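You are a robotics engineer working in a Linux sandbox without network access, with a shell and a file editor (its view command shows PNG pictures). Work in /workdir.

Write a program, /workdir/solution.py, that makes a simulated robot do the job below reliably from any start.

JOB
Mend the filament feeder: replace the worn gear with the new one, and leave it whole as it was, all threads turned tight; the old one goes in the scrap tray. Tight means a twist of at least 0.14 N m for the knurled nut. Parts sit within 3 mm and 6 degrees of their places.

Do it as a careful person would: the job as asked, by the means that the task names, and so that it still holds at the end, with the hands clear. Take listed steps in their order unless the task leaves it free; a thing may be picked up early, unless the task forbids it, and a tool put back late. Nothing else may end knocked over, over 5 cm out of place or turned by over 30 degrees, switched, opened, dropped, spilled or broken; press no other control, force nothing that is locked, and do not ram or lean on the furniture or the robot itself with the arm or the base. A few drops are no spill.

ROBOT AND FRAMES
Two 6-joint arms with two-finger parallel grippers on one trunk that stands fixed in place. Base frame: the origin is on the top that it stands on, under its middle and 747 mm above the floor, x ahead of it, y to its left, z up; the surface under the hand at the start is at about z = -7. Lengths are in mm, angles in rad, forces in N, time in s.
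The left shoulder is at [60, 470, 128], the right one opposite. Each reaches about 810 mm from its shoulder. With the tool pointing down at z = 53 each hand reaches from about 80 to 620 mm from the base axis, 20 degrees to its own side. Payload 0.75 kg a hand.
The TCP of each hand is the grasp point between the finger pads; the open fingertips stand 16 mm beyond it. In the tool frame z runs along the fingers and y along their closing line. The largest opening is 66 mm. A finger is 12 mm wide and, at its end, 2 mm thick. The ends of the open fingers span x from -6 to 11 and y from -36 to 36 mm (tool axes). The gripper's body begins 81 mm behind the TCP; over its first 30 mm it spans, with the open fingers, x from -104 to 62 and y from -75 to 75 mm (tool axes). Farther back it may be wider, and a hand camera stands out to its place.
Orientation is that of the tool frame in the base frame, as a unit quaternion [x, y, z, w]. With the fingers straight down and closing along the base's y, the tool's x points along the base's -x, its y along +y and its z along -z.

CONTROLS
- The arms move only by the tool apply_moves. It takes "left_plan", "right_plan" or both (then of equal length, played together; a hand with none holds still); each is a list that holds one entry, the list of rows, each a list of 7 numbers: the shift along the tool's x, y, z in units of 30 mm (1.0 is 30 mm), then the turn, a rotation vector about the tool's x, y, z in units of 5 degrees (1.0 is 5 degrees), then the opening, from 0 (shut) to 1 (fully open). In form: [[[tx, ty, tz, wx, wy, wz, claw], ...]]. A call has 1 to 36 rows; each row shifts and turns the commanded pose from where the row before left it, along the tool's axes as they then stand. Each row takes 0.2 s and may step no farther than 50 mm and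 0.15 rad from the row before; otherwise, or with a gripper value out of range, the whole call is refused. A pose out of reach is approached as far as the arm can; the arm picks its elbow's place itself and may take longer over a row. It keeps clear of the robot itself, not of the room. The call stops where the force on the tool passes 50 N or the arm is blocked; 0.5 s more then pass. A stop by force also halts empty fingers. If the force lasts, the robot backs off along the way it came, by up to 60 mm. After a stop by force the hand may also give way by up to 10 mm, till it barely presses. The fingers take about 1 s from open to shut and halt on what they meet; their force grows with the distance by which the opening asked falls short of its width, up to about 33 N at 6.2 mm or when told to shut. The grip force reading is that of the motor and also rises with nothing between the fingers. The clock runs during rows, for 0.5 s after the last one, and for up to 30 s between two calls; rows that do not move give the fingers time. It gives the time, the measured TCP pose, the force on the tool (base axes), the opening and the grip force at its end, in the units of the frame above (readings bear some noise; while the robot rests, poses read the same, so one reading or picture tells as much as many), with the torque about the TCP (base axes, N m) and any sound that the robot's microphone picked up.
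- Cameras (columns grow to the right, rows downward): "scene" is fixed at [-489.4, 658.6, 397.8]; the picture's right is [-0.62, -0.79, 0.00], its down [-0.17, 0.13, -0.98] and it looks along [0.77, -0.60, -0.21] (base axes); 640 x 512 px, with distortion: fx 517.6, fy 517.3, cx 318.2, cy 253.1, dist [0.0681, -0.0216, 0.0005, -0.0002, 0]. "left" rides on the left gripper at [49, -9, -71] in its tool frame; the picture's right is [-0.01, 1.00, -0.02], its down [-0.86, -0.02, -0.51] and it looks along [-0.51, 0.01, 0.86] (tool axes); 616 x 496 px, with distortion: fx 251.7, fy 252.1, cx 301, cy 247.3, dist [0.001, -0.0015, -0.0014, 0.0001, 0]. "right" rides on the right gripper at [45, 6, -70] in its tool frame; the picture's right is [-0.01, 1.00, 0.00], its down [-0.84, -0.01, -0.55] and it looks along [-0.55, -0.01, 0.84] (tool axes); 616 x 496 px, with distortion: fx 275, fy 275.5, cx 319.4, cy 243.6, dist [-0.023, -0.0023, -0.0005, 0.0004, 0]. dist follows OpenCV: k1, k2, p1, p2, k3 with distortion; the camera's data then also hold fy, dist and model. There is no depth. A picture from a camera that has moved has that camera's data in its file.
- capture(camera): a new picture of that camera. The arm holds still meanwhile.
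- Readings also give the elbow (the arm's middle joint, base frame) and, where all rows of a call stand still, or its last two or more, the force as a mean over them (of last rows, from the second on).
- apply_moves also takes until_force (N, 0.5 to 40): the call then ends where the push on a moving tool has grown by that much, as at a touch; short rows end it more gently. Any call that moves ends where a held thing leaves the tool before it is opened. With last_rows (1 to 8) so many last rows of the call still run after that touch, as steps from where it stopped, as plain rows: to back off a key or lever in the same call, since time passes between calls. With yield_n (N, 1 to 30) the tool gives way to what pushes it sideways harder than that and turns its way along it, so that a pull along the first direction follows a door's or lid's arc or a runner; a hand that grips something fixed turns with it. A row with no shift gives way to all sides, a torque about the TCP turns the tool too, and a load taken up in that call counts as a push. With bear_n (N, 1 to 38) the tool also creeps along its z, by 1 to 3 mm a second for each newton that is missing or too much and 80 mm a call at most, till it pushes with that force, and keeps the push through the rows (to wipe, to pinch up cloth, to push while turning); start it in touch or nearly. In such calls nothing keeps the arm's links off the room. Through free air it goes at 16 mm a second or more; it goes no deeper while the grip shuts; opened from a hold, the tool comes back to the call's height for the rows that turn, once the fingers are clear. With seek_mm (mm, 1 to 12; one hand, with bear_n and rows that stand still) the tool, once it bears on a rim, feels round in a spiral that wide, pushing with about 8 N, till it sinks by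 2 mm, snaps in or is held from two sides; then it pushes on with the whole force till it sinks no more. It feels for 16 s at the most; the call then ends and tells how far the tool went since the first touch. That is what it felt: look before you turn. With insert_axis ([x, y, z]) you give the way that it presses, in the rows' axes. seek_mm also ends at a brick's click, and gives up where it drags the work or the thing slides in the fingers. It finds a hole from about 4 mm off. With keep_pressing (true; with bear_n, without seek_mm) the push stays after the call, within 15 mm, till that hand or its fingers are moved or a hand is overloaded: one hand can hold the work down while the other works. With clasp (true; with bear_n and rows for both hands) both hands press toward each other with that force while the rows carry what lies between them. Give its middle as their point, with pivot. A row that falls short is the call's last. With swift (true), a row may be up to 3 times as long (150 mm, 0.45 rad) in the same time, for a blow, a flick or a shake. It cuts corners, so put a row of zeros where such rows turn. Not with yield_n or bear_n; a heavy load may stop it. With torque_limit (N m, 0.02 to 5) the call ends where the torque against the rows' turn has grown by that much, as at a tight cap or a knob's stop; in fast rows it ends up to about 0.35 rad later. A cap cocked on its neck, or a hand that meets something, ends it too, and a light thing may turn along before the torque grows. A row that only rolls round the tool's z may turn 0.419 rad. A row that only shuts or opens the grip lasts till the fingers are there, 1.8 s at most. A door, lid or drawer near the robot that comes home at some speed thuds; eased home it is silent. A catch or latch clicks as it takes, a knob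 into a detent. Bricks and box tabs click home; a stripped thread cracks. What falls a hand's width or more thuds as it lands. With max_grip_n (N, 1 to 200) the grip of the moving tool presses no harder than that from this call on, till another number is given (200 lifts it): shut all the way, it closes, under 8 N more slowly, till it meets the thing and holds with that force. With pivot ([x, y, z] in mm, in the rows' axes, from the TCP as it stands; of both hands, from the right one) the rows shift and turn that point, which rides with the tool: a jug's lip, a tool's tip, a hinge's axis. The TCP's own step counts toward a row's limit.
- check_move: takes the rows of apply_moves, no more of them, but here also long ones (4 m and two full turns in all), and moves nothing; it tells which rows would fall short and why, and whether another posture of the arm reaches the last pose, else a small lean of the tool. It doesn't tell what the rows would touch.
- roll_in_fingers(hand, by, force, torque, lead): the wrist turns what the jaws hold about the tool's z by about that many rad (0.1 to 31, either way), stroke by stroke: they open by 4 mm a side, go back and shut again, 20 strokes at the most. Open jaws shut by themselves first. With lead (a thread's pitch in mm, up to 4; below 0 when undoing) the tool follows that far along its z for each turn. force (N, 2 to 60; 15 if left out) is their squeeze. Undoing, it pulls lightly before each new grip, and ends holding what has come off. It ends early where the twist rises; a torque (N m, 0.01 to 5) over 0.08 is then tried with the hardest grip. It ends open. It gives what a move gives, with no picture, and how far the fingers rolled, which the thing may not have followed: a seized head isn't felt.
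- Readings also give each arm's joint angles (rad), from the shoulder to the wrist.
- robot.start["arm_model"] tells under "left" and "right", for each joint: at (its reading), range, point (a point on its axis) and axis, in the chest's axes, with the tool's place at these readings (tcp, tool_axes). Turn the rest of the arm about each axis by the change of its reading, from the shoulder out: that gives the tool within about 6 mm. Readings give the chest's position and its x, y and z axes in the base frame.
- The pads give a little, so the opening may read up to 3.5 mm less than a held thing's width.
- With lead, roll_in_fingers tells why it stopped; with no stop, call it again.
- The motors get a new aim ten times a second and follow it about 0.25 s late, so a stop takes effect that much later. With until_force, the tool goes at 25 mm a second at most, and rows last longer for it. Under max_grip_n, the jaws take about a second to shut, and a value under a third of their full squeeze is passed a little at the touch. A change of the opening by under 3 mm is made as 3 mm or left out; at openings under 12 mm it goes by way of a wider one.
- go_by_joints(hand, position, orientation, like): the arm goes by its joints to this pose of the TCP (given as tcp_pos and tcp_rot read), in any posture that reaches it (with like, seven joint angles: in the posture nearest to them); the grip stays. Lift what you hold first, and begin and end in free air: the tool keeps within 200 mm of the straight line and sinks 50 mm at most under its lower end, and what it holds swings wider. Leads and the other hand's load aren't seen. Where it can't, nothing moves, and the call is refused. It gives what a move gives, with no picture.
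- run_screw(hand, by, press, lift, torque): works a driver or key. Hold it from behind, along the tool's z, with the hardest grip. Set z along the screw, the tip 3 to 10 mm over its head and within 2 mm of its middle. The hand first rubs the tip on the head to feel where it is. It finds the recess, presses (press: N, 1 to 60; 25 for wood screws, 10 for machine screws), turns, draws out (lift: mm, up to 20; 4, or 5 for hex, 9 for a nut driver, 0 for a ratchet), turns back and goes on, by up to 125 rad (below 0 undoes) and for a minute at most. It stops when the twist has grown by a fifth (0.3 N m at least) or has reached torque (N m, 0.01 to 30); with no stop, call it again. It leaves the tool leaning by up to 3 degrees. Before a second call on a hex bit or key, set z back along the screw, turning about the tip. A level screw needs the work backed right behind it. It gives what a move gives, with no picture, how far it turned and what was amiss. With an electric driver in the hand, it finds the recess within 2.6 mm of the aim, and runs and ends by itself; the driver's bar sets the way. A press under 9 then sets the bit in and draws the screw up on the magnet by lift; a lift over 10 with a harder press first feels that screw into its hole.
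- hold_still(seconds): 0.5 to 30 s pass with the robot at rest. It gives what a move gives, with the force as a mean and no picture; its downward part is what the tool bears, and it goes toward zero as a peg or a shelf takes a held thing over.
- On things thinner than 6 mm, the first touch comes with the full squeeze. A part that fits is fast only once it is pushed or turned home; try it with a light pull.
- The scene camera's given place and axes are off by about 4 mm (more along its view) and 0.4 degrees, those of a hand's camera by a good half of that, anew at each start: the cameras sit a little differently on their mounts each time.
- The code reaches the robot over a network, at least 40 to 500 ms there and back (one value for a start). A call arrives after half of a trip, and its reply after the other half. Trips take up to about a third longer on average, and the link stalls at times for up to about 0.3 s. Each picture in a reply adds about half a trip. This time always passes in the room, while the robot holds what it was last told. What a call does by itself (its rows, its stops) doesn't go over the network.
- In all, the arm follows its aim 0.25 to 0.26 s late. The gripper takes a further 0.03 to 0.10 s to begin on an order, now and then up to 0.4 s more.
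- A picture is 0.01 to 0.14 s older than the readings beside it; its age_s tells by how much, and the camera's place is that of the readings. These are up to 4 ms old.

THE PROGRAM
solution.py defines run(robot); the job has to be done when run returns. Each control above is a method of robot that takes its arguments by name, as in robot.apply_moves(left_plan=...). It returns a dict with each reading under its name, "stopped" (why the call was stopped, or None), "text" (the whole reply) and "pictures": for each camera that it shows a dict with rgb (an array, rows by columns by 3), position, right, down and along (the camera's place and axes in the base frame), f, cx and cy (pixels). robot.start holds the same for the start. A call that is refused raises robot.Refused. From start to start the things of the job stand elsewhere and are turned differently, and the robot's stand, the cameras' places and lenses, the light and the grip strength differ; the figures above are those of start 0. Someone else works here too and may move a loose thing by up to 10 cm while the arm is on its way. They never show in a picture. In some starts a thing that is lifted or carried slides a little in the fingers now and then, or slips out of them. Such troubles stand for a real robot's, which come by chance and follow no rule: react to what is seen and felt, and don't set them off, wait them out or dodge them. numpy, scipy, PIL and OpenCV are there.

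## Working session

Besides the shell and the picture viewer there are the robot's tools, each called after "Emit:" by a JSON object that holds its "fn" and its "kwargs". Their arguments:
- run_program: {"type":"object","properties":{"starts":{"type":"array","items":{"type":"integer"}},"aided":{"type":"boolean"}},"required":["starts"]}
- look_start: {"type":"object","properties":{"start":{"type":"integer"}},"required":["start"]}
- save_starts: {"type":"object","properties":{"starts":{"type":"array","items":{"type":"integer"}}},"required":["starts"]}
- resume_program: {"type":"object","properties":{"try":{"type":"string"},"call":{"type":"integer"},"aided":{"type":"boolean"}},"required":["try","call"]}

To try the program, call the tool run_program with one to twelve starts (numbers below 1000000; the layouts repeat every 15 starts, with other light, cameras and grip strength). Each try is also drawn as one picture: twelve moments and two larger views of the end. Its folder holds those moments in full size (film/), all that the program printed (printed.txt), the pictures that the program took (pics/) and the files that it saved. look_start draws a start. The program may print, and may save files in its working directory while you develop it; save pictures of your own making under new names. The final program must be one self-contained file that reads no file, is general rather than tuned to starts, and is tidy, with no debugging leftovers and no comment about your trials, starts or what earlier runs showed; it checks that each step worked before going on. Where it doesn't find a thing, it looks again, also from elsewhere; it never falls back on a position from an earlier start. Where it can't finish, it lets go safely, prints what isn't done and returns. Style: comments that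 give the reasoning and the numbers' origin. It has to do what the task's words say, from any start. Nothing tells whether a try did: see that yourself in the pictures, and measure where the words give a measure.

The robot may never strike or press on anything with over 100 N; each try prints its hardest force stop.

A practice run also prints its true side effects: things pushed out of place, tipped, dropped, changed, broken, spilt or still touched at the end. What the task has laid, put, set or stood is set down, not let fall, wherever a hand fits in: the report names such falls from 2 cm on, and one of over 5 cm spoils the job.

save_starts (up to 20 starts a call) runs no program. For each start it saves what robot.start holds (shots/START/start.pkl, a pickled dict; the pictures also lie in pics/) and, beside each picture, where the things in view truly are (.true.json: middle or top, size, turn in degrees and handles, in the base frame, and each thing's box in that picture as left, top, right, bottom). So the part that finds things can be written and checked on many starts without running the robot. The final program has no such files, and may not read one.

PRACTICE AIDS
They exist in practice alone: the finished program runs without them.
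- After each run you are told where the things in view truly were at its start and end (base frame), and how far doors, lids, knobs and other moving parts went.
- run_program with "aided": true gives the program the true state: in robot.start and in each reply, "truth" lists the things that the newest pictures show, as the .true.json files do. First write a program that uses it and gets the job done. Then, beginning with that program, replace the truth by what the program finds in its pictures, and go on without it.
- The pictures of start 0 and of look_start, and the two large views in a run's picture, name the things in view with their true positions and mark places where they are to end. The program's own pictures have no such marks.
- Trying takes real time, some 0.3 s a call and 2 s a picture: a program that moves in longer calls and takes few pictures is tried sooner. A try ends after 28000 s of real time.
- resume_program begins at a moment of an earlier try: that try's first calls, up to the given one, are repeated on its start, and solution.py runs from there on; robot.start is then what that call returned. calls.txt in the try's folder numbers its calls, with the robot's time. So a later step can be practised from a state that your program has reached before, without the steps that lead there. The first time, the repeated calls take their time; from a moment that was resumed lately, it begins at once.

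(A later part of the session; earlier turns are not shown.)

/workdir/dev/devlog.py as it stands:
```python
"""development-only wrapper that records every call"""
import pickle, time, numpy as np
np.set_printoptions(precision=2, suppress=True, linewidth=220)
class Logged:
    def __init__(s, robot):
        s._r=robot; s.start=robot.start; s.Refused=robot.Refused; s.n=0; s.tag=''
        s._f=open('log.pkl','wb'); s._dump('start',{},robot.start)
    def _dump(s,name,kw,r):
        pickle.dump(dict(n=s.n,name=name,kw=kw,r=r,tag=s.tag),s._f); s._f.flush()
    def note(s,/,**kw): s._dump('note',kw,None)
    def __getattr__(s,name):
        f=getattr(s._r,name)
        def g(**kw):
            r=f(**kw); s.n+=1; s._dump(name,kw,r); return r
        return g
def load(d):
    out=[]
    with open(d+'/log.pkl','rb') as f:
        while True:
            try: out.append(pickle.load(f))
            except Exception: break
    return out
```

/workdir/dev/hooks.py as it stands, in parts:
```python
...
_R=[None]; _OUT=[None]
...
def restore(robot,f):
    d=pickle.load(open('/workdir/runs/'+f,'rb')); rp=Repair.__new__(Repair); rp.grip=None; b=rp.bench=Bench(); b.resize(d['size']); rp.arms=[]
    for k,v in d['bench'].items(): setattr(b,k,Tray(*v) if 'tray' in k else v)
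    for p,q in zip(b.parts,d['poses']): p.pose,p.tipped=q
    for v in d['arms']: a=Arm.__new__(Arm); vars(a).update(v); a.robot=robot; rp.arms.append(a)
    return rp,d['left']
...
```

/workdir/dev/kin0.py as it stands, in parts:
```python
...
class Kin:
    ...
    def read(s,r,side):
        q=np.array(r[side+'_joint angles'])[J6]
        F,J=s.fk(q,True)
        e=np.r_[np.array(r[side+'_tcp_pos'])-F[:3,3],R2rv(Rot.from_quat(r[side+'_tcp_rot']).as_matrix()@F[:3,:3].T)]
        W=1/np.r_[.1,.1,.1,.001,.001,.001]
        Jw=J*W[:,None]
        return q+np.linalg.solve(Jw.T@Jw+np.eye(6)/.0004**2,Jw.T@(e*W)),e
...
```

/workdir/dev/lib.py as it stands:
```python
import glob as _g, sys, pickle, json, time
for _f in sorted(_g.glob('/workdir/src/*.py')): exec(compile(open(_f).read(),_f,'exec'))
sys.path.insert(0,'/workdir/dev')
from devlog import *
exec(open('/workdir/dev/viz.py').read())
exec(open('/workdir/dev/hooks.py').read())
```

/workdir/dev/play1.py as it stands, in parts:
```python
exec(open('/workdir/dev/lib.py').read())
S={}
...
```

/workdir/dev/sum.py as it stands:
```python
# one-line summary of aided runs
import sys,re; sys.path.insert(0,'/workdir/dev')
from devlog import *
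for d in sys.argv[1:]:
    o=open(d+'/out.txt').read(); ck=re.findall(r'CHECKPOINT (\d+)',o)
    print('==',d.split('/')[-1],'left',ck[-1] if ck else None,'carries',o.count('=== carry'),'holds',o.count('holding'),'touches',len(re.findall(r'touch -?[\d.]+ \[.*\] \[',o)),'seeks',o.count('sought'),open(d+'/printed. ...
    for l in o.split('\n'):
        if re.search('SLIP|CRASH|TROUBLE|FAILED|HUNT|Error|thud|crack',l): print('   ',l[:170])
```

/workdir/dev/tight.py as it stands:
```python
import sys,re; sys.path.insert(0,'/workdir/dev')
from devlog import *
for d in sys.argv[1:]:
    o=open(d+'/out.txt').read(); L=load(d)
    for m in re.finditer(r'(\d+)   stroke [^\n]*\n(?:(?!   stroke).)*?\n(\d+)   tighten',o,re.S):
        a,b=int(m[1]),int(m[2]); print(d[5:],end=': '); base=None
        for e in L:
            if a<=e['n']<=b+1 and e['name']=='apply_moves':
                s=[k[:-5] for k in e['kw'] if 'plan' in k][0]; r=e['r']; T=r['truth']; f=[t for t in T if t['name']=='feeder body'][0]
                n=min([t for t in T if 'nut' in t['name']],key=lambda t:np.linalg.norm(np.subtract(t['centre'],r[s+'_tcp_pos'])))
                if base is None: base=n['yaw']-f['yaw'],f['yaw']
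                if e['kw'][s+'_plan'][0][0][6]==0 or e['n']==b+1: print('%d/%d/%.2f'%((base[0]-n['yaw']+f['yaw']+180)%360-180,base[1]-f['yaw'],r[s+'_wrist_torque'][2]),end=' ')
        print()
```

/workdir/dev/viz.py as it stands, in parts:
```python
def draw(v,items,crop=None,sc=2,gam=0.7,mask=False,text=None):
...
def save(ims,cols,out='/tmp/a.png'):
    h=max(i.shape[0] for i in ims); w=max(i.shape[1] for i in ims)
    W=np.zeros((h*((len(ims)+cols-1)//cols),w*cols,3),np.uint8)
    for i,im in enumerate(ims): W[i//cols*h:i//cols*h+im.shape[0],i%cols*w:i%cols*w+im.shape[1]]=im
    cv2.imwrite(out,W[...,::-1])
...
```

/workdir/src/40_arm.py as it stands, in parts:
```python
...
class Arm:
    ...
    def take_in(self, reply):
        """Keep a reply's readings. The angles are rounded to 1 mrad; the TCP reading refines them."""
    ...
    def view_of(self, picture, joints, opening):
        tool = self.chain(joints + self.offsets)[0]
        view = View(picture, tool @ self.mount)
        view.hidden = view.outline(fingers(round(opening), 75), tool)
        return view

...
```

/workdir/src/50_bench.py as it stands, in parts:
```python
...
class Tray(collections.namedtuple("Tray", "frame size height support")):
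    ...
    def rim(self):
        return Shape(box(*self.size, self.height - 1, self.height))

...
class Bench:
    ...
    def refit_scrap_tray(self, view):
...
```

Emit:
{"fn": "run_program", "kwargs": {"starts": [1,2,3,8], "aided": true}}

```text
start 1: the program ran to its end; ended at 1243 s after 682 calls; force stops 0; side effects: none; picture: runs/024_start1/film.png
truly, at the start (base frame, mm): feeder body middle [138.0, 52.0, 40.0], turned 109.0 degrees; idler bearing middle [144.0, 34.0, 51.0], turned 109.0 degrees; new gear middle [249.0, -97.0, 6.0], turned -110.0 degrees; feeder cover middle [138.0, 52.0, 71.0], turned 109.0 degrees; knurled nut middle [150.0, 16.0, 82.0], turned 109.0 degrees; knurled nut middle [126.0, 88.0, 82.0], turned -62.0 degrees; feed knob middle [137.0, 54.0, 85.0], turned 109.0 degrees; worn gear middle [137.0, 54.0, 55.0], turned 109.0 degrees; scrap tray top [22.0, 236.0, -4.0], turned 122.0 degrees; parts tray middle [242.0, -154.0, -3.0], turned 144.0 degrees; scrap tray middle [22.0, 236.0, 2.0], turned 122.0 degrees
truly, at the end (base frame, mm): feeder body middle [140.0, 55.0, 40.0], turned 108.0 degrees; idler bearing middle [145.0, 37.0, 51.0], turned 108.0 degrees; new gear middle [139.0, 57.0, 55.0], turned -91.0 degrees; feeder cover middle [140.0, 55.0, 71.0], turned 108.0 degrees; knurled nut middle [151.0, 19.0, 82.0], turned -3.0 degrees; knurled nut middle [128.0, 91.0, 82.0], turned -158.0 degrees; feed knob middle [139.0, 57.0, 85.0], turned 109.0 degrees; worn gear middle [21.0, 238.0, 6.0], turned 77.0 degrees; scrap tray top [22.0, 236.0, -4.0], turned 122.0 degrees; parts tray middle [242.0, -154.0, -3.0], turned 144.0 degrees; scrap tray middle [22.0, 236.0, 2.0], turned 122.0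 degrees

start 2: the program ran to its end; ended at 1682 s after 789 calls; force stops 0; side effects: none; picture: runs/024_start2/film.png
truly, at the start (base frame, mm): feeder body middle [309.0, -21.0, 39.0], turned -59.0 degrees; idler bearing middle [300.0, -5.0, 50.0], turned -59.0 degrees; new gear middle [195.0, 129.0, 5.0], turned 31.0 degrees; feeder cover middle [309.0, -21.0, 70.0], turned -59.0 degrees; knurled nut middle [290.0, 11.0, 81.0], turned 74.0 degrees; knurled nut middle [329.0, -53.0, 80.0], turned -59.0 degrees; feed knob middle [310.0, -22.0, 84.0], turned -59.0 degrees; worn gear middle [310.0, -22.0, 54.0], turned -59.0 degrees; scrap tray top [165.0, -194.0, -5.0], turned -61.0 degrees; parts tray middle [235.0, 178.0, -4.0], turned -68.0 degrees; leaflet middle [534.0, 76.0, 124.0], turned -87.0 degrees; scrap tray middle [165.0, -194.0, 1.0], turned -61.0 degrees; clicker case middle [231.0, -470.0, 1.0], turned -3.0 degrees; toy crab middle [372.0, -492.0, 3.0], turned 38.0 degrees
truly, at the end (base frame, mm): feeder body middle [302.0, -31.0, 39.0], turned -59.0 degrees; idler bearing middle [292.0, -15.0, 50.0], turned -59.0 degrees; new gear middle [303.0, -33.0, 54.0], turned -6.0 degrees; feeder cover middle [302.0, -30.0, 70.0], turned -59.0 degrees; knurled nut middle [282.0, 1.0, 80.0], turned 99.0 degrees; knurled nut middle [321.0, -63.0, 80.0], turned -135.0 degrees; feed knob middle [303.0, -33.0, 85.0], turned -60.0 degrees; worn gear middle [166.0, -191.0, 5.0], turned -97.0 degrees; scrap tray top [165.0, -194.0, -5.0], turned -61.0 degrees; clicker case middle [231.0, -470.0, 1.0], turned -3.0 degrees; toy crab middle [372.0, -492.0, 3.0], turned 38.0 degrees; parts tray middle [235.0, 178.0, -4.0],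 turned -68.0 degrees; scrap tray middle [165.0, -194.0, 1.0], turned -61.0 degrees

start 3: the program ran to its end; ended at 1353 s after 697 calls; force stops 0; side effects: none; picture: runs/024_start3/film.png
truly, at the start (base frame, mm): feeder body middle [169.0, 3.0, 42.0], turned -19.0 degrees; idler bearing middle [152.0, 9.0, 54.0], turned -19.0 degrees; new gear middle [200.0, 222.0, 8.0], turned -145.0 degrees; feeder cover middle [169.0, 3.0, 74.0], turned -19.0 degrees; knurled nut middle [133.0, 15.0, 84.0], turned -19.0 degrees; knurled nut middle [205.0, -9.0, 85.0], turned 153.0 degrees; feed knob middle [171.0, 3.0, 88.0], turned -19.0 degrees; worn gear middle [171.0, 3.0, 58.0], turned -19.0 degrees; scrap tray top [219.0, -164.0, -1.0], turned -101.0 degrees; scrap tray middle [219.0, -164.0, 5.0], turned -101.0 degrees; leaflet middle [523.0, 63.0, 127.0], turned -75.0 degrees; parts tray middle [259.0, 258.0, -1.0], turned -89.0 degrees; toy crab middle [425.0, -395.0, 6.0], turned 42.0 degrees
truly, at the end (base frame, mm): feeder body middle [168.0, 12.0, 42.0], turned -18.0 degrees; idler bearing middle [151.0, 18.0, 54.0], turned -18.0 degrees; new gear middle [170.0, 12.0, 58.0], turned -133.0 degrees; feeder cover middle [168.0, 12.0, 74.0], turned -18.0 degrees; knurled nut middle [133.0, 24.0, 84.0], turned 83.0 degrees; knurled nut middle [204.0, 1.0, 84.0], turned 17.0 degrees; feed knob middle [170.0, 12.0, 88.0], turned -21.0 degrees; worn gear middle [222.0, -162.0, 9.0], turned -116.0 degrees; scrap tray top [220.0, -164.0, -1.0], turned -101.0 degrees; clicker case middle [292.0, -438.0, 5.0], turned -29.0 degrees; toy crab middle [425.0, -395.0, 6.0], turned 42.0 degrees; parts tray middle [259.0, 258.0, -1.0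], turned -89.0 degrees; scrap tray middle [220.0, -164.0, 5.0], turned -101.0 degrees

start 8: the program ran to its end; ended at 1224 s after 651 calls; force stops 0; side effects: none; picture: runs/024_start8/film.png
truly, at the start (base frame, mm): feeder body middle [134.0, -70.0, 38.0], turned 10.0 degrees; idler bearing middle [117.0, -73.0, 49.0], turned 10.0 degrees; new gear middle [-3.0, -173.0, 5.0], turned -91.0 degrees; feeder cover middle [134.0, -70.0, 68.0], turned 10.0 degrees; knurled nut middle [98.0, -76.0, 78.0], turned 10.0 degrees; knurled nut middle [170.0, -64.0, 79.0], turned 108.0 degrees; feed knob middle [136.0, -70.0, 81.0], turned 10.0 degrees; worn gear middle [136.0, -70.0, 53.0], turned 10.0 degrees; scrap tray top [252.0, 13.0, -5.0], turned 28.0 degrees; toy crab middle [390.0, 381.0, 3.0], turned 80.0 degrees; clicker case middle [485.0, 311.0, 2.0], turned 128.0 degrees
truly, at the end (base frame, mm): feeder body middle [132.0, -79.0, 38.0], turned 9.0 degrees; idler bearing middle [114.0, -82.0, 49.0], turned 9.0 degrees; new gear middle [134.0, -79.0, 53.0], turned 4.0 degrees; feeder cover middle [131.0, -79.0, 68.0], turned 10.0 degrees; knurled nut middle [96.0, -85.0, 78.0], turned 141.0 degrees; knurled nut middle [168.0, -73.0, 78.0], turned -76.0 degrees; feed knob middle [134.0, -79.0, 81.0], turned 24.0 degrees; worn gear middle [258.0, 17.0, 4.0], turned -108.0 degrees; scrap tray top [252.0, 13.0, -5.0], turned 28.0 degrees; toy crab middle [390.0, 381.0, 3.0], turned 80.0 degrees; clicker case middle [485.0, 311.0, 2.0], turned 128.0 degrees
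```

```bash
cd /workdir; python dev/sum.py runs/024*; grep -h "tighten\|  tray\|identify\|guess\|  !" runs/024*/out.txt | cut -c1-230
```

```text
== 024_start1 left 0 carries 11 holds 1 touches 5 seeks 1 
    37 HUNT new gear [ 247.29 -149.59   -6.41]
== 024_start2 left 0 carries 10 holds 1 touches 5 seeks 3 
    37 HUNT new gear [240.51 175.01  -9.96]
== 024_start3 left 0 carries 10 holds 1 touches 5 seeks 2 
    37 HUNT new gear [264.32 261.85  -5.16]
== 024_start8 left 0 carries 10 holds 0 touches 5 seeks 0 
    37 HUNT new gear [ -43.21 -173.06   -7.59]
41   guess new gear 0.88 [253.27 -91.28  -8.41]
55   identify new gear 0 0.72 [251.68 -93.38  -2.8 ] -0.0 [(64, 0), (64, 0), (64, 0), (6, 1), (6, 1), (6, 1), (6, 1), (4, 1), (3, 1)]
82     ! left  {'heard': 'pop'}
316   tray 0.74 [-2.16  1.2   3.29  0.    0.   -0.  ]
330   tray 0.83 [-0.41  0.03  1.82  0.    0.   -0.  ]
465     ! left stopped in row 11 (left hand): the torque grew by the amount asked; the commanded pose is now the measured one {}
489   tighten -0.6 [ 0.    0.    0.09 -0.04  0.06  0.07  0.15  0.12  0.24  0.29  0.21  0.27  0.31  0.22  0.35  0.29  0.28]
601     ! right stopped in row 10 (right hand): the torque grew by the amount asked; the commanded pose is now the measured on {}
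639   tighten -0.49 [0.   0.   0.05 0.07 0.2  0.19 0.23 0.29 0.22 0.29 0.26 0.26 0.3  0.25 0.38 0.29 0.21 0.37 0.29 0.22 0.38 0.33 0.27 0.37 0.32 0.25 0.41 0.35 0.28]
669     ! left  {'heard': 'snap'}
681   tray 0.83 [-0.44  0.02  1.84  0.    0.   -0.  ]
41   guess new gear 0.86 [196.73 125.98 -11.96]
55   identify new gear 1 0.24 [182.67 111.43 -14.9 ] 15.96 [(-29, 0), (-30, 0), (-57, 0), (-25, 1), (-26, 1), (-25, 1), (-25, 1), (-25, 1), (-26, 1)]
59   guess new gear 0.83 [263.65 139.42 -11.96]
73   identify new gear 0 0.75 [260.35 140.42  -6.63] -0.0 [(68, 0), (68, 0), (68, 0), (10, 1), (9, 1), (13, 1), (13, 1), (12, 1), (12, 1)]
105     ! right  {'heard': 'pop'}
374   tray 0.75 [-2.18 -3.29 -0.09  0.    0.   -0.  ]
388   tray 0.84 [ 0.36 -0.04 -0.18  0.    0.   -0.  ]
548     ! right stopped in row 9 (right hand): the torque grew by the amount asked; the commanded pose is now the measured one {}
594   tighten -0.09 [ 0.    0.    0.2   0.19  0.27  0.26  0.27  0.24  0.17  0.16  0.12  0.06  0.07 -0.02  0.06  0.12  0.18  0.27  0.3   0.22  0.31  0.23  0.36  0.25  0.34  0.25  0.34  0.2   0.4   0.31  0.21  0.39  0.32  0.25  0.43
696     ! right stopped in row 9 (right hand): the torque grew by the amount asked; the commanded pose is now the measured one {}
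738   tighten -0.19 [ 0.    0.    0.29  0.23  0.25  0.29  0.23  0.26  0.23  0.21  0.21  0.17  0.06 -0.04 -0.05  0.01  0.13  0.14  0.26  0.29  0.21  0.31  0.24  0.36  0.23  0.37  0.23  0.36  0.31  0.26  0.38  0.33  0.28]
776     ! right  {'heard': 'snap'}
777     ! right  {'heard': 'pop'}
788   tray 0.84 [0.12 0.12 0.1  0.   0.   0.  ]
41   guess new gear 0.78 [202.51 223.96  -7.16]
55   identify new gear 0 0.73 [201.38 224.97  -2.07] -0.0 [(64, 0), (64, 0), (64, 0), (15, 1), (14, 1), (7, 1), (7, 1), (7, 1), (5, 1)]
84     ! left  {'heard': 'pop'}
349   tray 0.73 [-1.77 -2.99  1.02  0.    0.    0.01]
363   tray 0.79 [ 0.83  0.65 -1.21  0.    0.   -0.01]
499     ! left stopped in row 26 (left hand): the torque grew by the amount asked; the commanded pose is now the measured one {}
537   tighten -0.35 [0.   0.   0.22 0.25 0.27 0.29 0.17 0.31 0.24 0.35 0.27 0.32 0.26 0.3  0.27 0.27 0.21 0.09 0.18 0.16 0.29 0.21 0.31 0.16 0.37 0.33 0.26 0.39 0.33 0.29]
629     ! left stopped in row 27 (left hand): the torque grew by the amount asked; the commanded pose is now the measured one {}
654   tighten -0.69 [0.   0.   0.18 0.29 0.19 0.21 0.27 0.31 0.23 0.33 0.27 0.35 0.24 0.38 0.3  0.23 0.41 0.32 0.33]
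683     ! left  {'heard': 'snap'}
696   tray 0.78 [-0.35 -0.09 -1.08  0.    0.    0.  ]
41   guess new gear 0.74 [  -0.91 -169.03   -9.59]
55   identify new gear 0 0.75 [  -1.22 -170.82   -3.36] -0.0 [(65, 0), (66, 0), (66, 0), (15, 1), (15, 1), (8, 1), (10, 1), (6, 1), (8, 1)]
68     ! right  {'heard': 'pop'}
331   tray 0.5 [ 0.67  0.41 -2.12  0.    0.    0.02]
331   tray 0.6 [11.97  6.45 -3.51  0.    0.   -0.01]
346   tray 0.63 [ 1.46  1.07 -4.67  0.    0.   -0.  ]
483     ! right stopped in row 29 (right hand): the torque grew by the amount asked; the commanded pose is now the measured on {}
501   tighten -0.83 [0.   0.   0.23 0.24 0.29 0.24 0.29 0.28 0.21 0.36 0.3  0.28]
587     ! right stopped in row 29 (right hand): the torque grew by the amount asked; the commanded pose is now the measured on {}
609   tighten -0.63 [0.   0.   0.03 0.09 0.22 0.25 0.22 0.19 0.27 0.35 0.26 0.35 0.27 0.34 0.3  0.28]
636     ! right stopped in row 6 (right hand): the force on the tool changed by as much as was asked; the commanded pose now l {'heard': 'snap'}
649   tray 0.62 [-0.34  0.23 -5.17  0.    0.   -0.  ]
```

View /workdir/runs/024_start2/film.png

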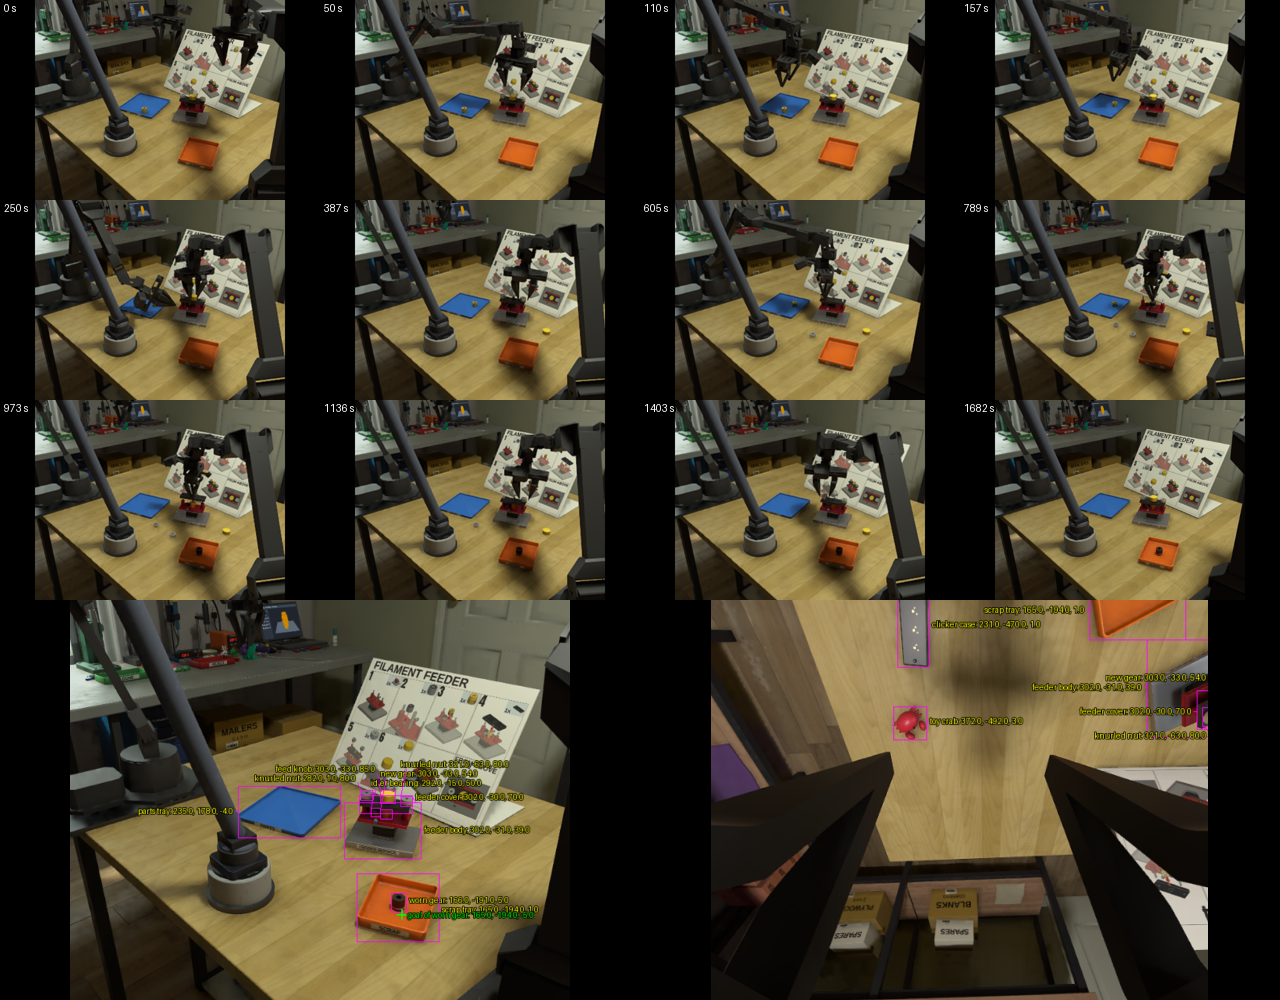

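```bash
cd /workdir && tail -32 runs/024_start2/out.txt | cut -c1-200; python dev/tight.py runs/024_start2 runs/024_start3; cat dev/tr.py; python dev/tr.py runs/024_start2 768 782 knob
```

```text
741 === carry knob on the feeder 0
741   plan 0.02 right 0.0 135 135 [304.37 -35.28  69.48] t 1580.9
746   locate knob 12 0.56 0.62 [ 330.38 -174.87  -14.2 ] [ 0.31  0.35 -0.34]
748   locate knob 12 0.4 0.52 [ 329.92 -175.13  -13.85] [-0.45 -0.26  0.35]
751     settle 3 [-0.01  0.89  0.08]
752   grip True 26.6 [ 2.08  0.   18.  ]
756   in hand knob 0.01 0.62 [-0.6   0.03  0.25 -0.05  0.34  0.  ] [ 1.52  0.03 18.25]
756   in hand knob 0.2 0.68 [-0.49  0.    0.15 -0.06  1.99  0.01] [ 1.81  0.01 18.14]
756   refit 0.68 [302.93 -33.44 -14.34] -58.65
765     settle 8 [ 0.36 -0.5   0.4 ]
767   touch -6.29 [ 0.19 -0.01 -3.88] [0.6 0.8 2. ]
769   down 1.43 [-3.  -3.  -3.4]
770   press 8 0.64 [3.9 6.  9.2] 
771   press 12 0.64 [ 0.2  3.7 15. ] 
772   press 16 0.38 [ 2.1  4.8 19.7] 
773   press 20 0.43 [ 2.1  4.1 22.5] 
774   press 24 0.38 [ 0.7  3.4 24.7] 
775   press 28 -1.91 [-0.1  0.6 23.8] 
776     ! right  {'heard': 'snap'}
776   press 32 -5.74 [ 2.9  7.  29.7] snap
777     ! right  {'heard': 'pop'}
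781   refit 0.67 [302.91 -33.71 -14.19] -58.61
781   on peg knob 0.67 [-0.06 -0.14  0.83]
781 CHECKPOINT 1
785   refit 0.72 [302.95 -33.1  -13.8 ] -58.79
785   on peg cover 0.53 [ 0.2  -0.06  0.68]
785   on peg first nut 0.67 [-0.12  0.14  1.03]
785   on peg second nut 0.67 [-0.06 -0.02 -0.28]
785   on peg knob 0.76 [-0.13 -0.03 -0.24]
788   tray 0.84 [0.12 0.12 0.1  0.   0.   0.  ]
788   locate worn gear 8 0.73 0.74 [ 166.92 -194.67   -9.12] [ 0.05  0.2  -0.03]
788 CHECKPOINT 0
024_start2: 0/0/-0.15 0/0/0.00 1/0/0.20 3/0/0.19 5/0/0.27 7/0/0.26 8/0/0.27 8/0/0.24 9/0/0.17 9/0/0.16 9/0/0.12 9/0/0.06 9/0/0.07 9/0/-0.02 9/0/0.06 9/0/0.12 9/0/0.18 10/0/0.27 12/0/0.30 13/0/0.22 14/0/0.31 14/0/0.23 15/1/0.36 15/1/0.25 16/1/0.34 17/1/0.25 18/1/0.34 19/1/0.20 20/1/0.40 20/1/0.31 21/1/0.21 22/1/0.39 22/1/0.32 23/1/0.25 24/1/0.43 24/1/0.35 25/1/0.31 25/1/0.01 
024_start2: 0/0/0.05 0/0/-0.01 1/0/0.29 1/0/0.23 3/0/0.25 5/0/0.29 5/0/0.23 6/0/0.26 6/0/0.23 6/0/0.21 7/0/0.21 7/0/0.17 7/0/0.06 7/0/-0.04 7/0/-0.05 7/0/0.01 7/0/0.13 7/0/0.14 7/0/0.26 7/0/0.29 8/0/0.21 9/0/0.31 10/0/0.24 11/0/0.36 11/0/0.23 13/0/0.37 13/0/0.23 14/0/0.36 15/0/0.31 15/0/0.26 16/0/0.38 17/0/0.33 17/0/0.28 17/0/-0.02 
024_start3: 0/0/-0.04 0/0/-0.01 1/0/0.22 3/0/0.25 5/0/0.27 7/0/0.29 7/0/0.17 9/0/0.31 9/0/0.24 10/0/0.35 10/0/0.27 11/0/0.32 11/0/0.26 12/0/0.30 12/0/0.27 12/0/0.27 13/0/0.21 13/0/0.09 13/0/0.18 13/0/0.16 13/0/0.29 13/0/0.21 13/0/0.31 14/0/0.16 14/0/0.37 14/0/0.33 15/0/0.26 16/0/0.39 16/0/0.33 17/0/0.29 17/0/0.05 
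024_start3: 0/0/-0.17 -1/0/0.04 1/0/0.18 3/0/0.29 3/0/0.19 5/0/0.21 7/0/0.27 9/0/0.31 9/0/0.23 11/0/0.33 12/0/0.27 13/0/0.35 14/0/0.24 16/0/0.38 16/0/0.30 16/0/0.23 18/0/0.41 18/0/0.32 18/0/0.33 18/0/0.00 
# truth track of named things: tr.py run from to name...
import sys; sys.path.insert(0,'/workdir/dev')
from devlog import *
last={}
for e in load(sys.argv[1]):
    if int(sys.argv[2])<=e['n']<=int(sys.argv[3]) and e['r']:
        for w in sys.argv[4:]:
            cur=sorted((tuple(int(v) for v in t['centre']),int(t['yaw']),t['tilt']) for t in e['r'].get('truth',[]) if w in t['name'] and 'centre' in t)
            new=[c for c in cur if c not in last.get(w,[])]
            if new: print(e['n'],w,*new,end='; '); last[w]=cur+last.get(w,[])[:2]
print()
768 knob ((303, -32, 85), -59, 0); 769 knob ((303, -33, 86), -59, 0); 770 knob ((303, -33, 85), -59, 0); 776 knob ((303, -33, 84), -60, 0); 777 knob ((303, -33, 86), -60, 0); 779 knob ((303, -33, 85), -60, 0); 
```

```bash
cd /workdir && for s in 1 3 8; do grep -A14 "carry knob on" runs/024_start$s/out.txt | tail -9; grep "pull" runs/024_start$s/out.txt | head -9; done | cut -c1-160;  grep "pull" runs/024_start2/out.txt | head -9
```

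```text
655   in hand knob 0.01 0.64 [ 0.51  0.08 -0.36  0.02  0.11  0.  ] [ 2.29  0.08 18.14]
655   refit 0.68 [138.61  56.34  -9.59] 108.72
661     settle 5 [ 0.17  0.39 -0.37]
662   touch -5.29 [ 0.74 -0.06 -4.91] [1.  0.3 1.8]
664   down -0.65 [-0.9  2.8 -0.9]
665   press 8 -0.8 [ 0.2 -0.7 11.4] 
666   press 12 -1.01 [ 0.5 -2.  15.3] 
667   press 16 -1.0 [ 0.8 -1.2 19.6] 
668   press 20 -1.06 [ 0.8 -3.6 22.5] 
66     pull 4 [ 0.13 -0.01  0.1 ] [ 0.  -0.7 -7.8]
67     pull 6 [ 0.14 -0.02  0.18] [ 1.6 -5.2 -9.2]
68     pull 8 [0.01 0.37 0.18] [ -1.1   2.  -14.9]
69     pull 9 [-0.17  0.87  0.17] [  0.    1.1 -16.2]
81     pull 10 [-0.07  0.11  0.05] [  0.4   1.2 -14. ]
82     pull 12 [ 0.2  -0.32  5.41] [-0.8  3.5 -6. ]
152     pull 4 [-0.03 -0.02  0.02] [-0.3  2.5 -7.7]
153     pull 6 [-0.09 -0.17  0.14] [ -0.4  -2.6 -10.3]
162     pull 4 [-0.15 -0.81  3.11] [ 0.  -2.  -3.2]
670   in hand knob 0.01 0.65 [ 0.04  0.12  0.17 -0.06  0.18 -0.  ] [ 1.01  0.13 17.74]
670   refit 0.63 [169.9   13.39  -9.23] -17.8
673     settle 2 [-0.14 -0.12  1.02]
676   touch -4.69 [-0.45 -0.   -5.44] [-0.9  2.1 -0.6]
678   down 0.11 [-0.4  0.9  3.2]
679   press 8 0.05 [ 0.5 -2.4 12.5] 
680   press 12 0.05 [ 1.6 -2.6 16.6] 
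681   press 16 -0.13 [-0.8  2.  18.6] 
682   press 20 -0.13 [ 0.5 -1.8 22.2] 
67     pull 4 [0.03 0.   0.01] [-0.6  3.6 -9.3]
68     pull 6 [-0.22  0.93  0.16] [ -2.2   8.  -14.8]
69     pull 8 [0.45 2.01 0.78] [ -1.4   8.4 -16.1]
70     pull 9 [-0.04  2.66  1.02] [ -2.5   6.4 -16.8]
82     pull 10 [ 0.3   0.67 -0.52] [  0.6  -4.2 -10.9]
83     pull 12 [ 0.3   0.67 -0.52] [ -1.2  -0.7 -12.5]
84     pull 14 [ 0.86 -0.4   8.22] [ 0.8  0.6 -4.6]
147     pull 4 [ 0.03 -0.23  0.07] [ 0.6  1.3 -5.6]
148     pull 6 [-0.   -0.1   0.21] [ 0.5  0.2 -7.7]
627   in hand knob 0.01 0.7 [-0.16 -0.12  0.96  0.01  0.   -0.  ] [ 2.57 -0.12 18.6 ]
627   refit 0.69 [136.36 -73.54 -11.16] 10.57
634     settle 6 [-0.07 -0.02  0.42]
635   touch -6.17 [ 0.4   0.11 -3.68] [0.2 1.6 3.3]
636     ! right stopped in row 6 (right hand): the force on the tool changed by as much as was asked; the commanded pose now l {'heard': 'snap'}
637   down -1.21 [ 0.   1.2 -1.5]
642   refit 0.69 [135.68 -78.55 -11.45] 9.42
642   on peg knob 0.66 [ 0.02 -0.01 -0.3 ]
642 CHECKPOINT 1
66     pull 4 [ 0.07 -0.    0.  ] [-0.2  3.1 -5.3]
67     pull 6 [ 0.07 -0.    0.  ] [ 1.4  4.8 -7.2]
68     pull 8 [0.19 0.58 6.11] [-0.5 -1.2 -3.8]
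130     pull 4 [ 0.02 -0.01 -0.01] [ 0.7  2.2 -5.4]
131     pull 6 [-0.34 -0.08  0.48] [ -2.7  -4.5 -11.6]
141     pull 4 [ 0.08 -0.01  0.  ] [-0.6 -0.5 -6.4]
142     pull 6 [ 0.08 -0.01  0.  ] [-0.3 -1.1 -8.4]
151     pull 4 [ 0.19 -0.05  0.  ] [-0.8 -1.5 -4.8]
152     pull 6 [ 0.19 -0.05  0.  ] [ -0.2   0.5 -10.5]
89     pull 4 [0.   0.01 0.08] [ 2.1  1.5 -4.3]
90     pull 6 [-0.2  -0.46  0.1 ] [ -2.2  -2.1 -12.3]
91     pull 8 [-0.18 -0.52  0.17] [ -3.9  -4.7 -15.3]
92     pull 9 [-0.15 -1.02  0.85] [ -3.3  -6.1 -15.7]
104     pull 10 [ 0.06 -0.04  0.04] [  0.1   0.7 -17.2]
105     pull 12 [0.35 0.4  6.1 ] [-2.6 -1.4 -6.1]
187     pull 4 [-0.07 -0.11  0.13] [-2.  -3.2 -6.3]
188     pull 6 [-0.23 -0.14  0.47] [  1.5   1.2 -10.2]
200     pull 4 [-0.03 -0.1   0.18] [-1.2 -2.6 -9.5]
```

```bash
cd /workdir && cat >> dev/viz.py <<'EOF'
def replay(run,n,log={}):
    """repair state from the last checkpoint before call n (or the first), and the view of capture n"""
    import glob,re
    cks=sorted(int(re.findall(r'ck(\d+)',f)[0]) for f in glob.glob(f'/workdir/runs/{run}/ck*.pkl'))
    rp,_=restore(None,f'{run}/ck{max([c for c in cks if c<=n] or cks[:1])}.pkl')
    if run not in log: log.clear(); log[run]={e['n']:e for e in load('/workdir/runs/'+run) if e['name']!='note'}
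    L=log[run]
    while L[n]['name']!='capture': n-=1
    side=L[n]['kw']['camera']; a=[a for a in rp.arms if a.side==side][0]; m=n
    while side+'_joint angles' not in L[m]['r']: m-=1
    a.take_in(L[m]['r']); v=a.view_of(L[n]['r']['pictures'][side],a.joints,a.opening); v.truth=L[n]['r'].get('truth'); v.n=n
    return rp,a,v
def loud():
    class N: n=''
    _OUT[0]=sys.stdout; _R[0]=N
EOF
cat > /tmp/t.py <<'EOF'
exec(open('/workdir/dev/lib.py').read()); loud()
ims=[]
for run,n in (('024_start8',331),('024_start8',346),('024_start3',349),('024_start3',363)):
    rp,a,v=replay(run,n); b=rp.bench; t=b.scrap_tray; print(t.size,t.frame[:3,3],t.support,b.size)
    b.refit_scrap_tray(v); ims.append(draw(v,[(t.rim(),t.frame),(t.rim(),b.scrap_tray.frame)],sc=1))
save(ims,2)
EOF
python /tmp/t.py
```

```text
[116.41 126.37] [249.52   8.14 -11.59] 0.9260308 0.9574030309613973
   tray 0.5 [ 0.67  0.41 -2.12  0.    0.    0.02]
   tray 0.6 [11.97  6.45 -3.51  0.    0.   -0.01]
[116.41 126.37] [262.96  15.66 -11.7 ] 0.9260308 0.9574030309613973
   tray 0.63 [-0.16 -0.13 -4.94  0.    0.   -0.  ]
[106.24 122.44] [ 222.66 -159.7    -9.16] 0.97443867 0.9835871761980942
   tray 0.73 [-1.77 -2.99  1.02  0.    0.    0.01]
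[106.24 122.44] [ 221.72 -162.03   -9.62] 0.97443867 0.9835871761980942
   tray 0.79 [ 0.04 -0.03 -1.22  0.    0.   -0.  ]
```

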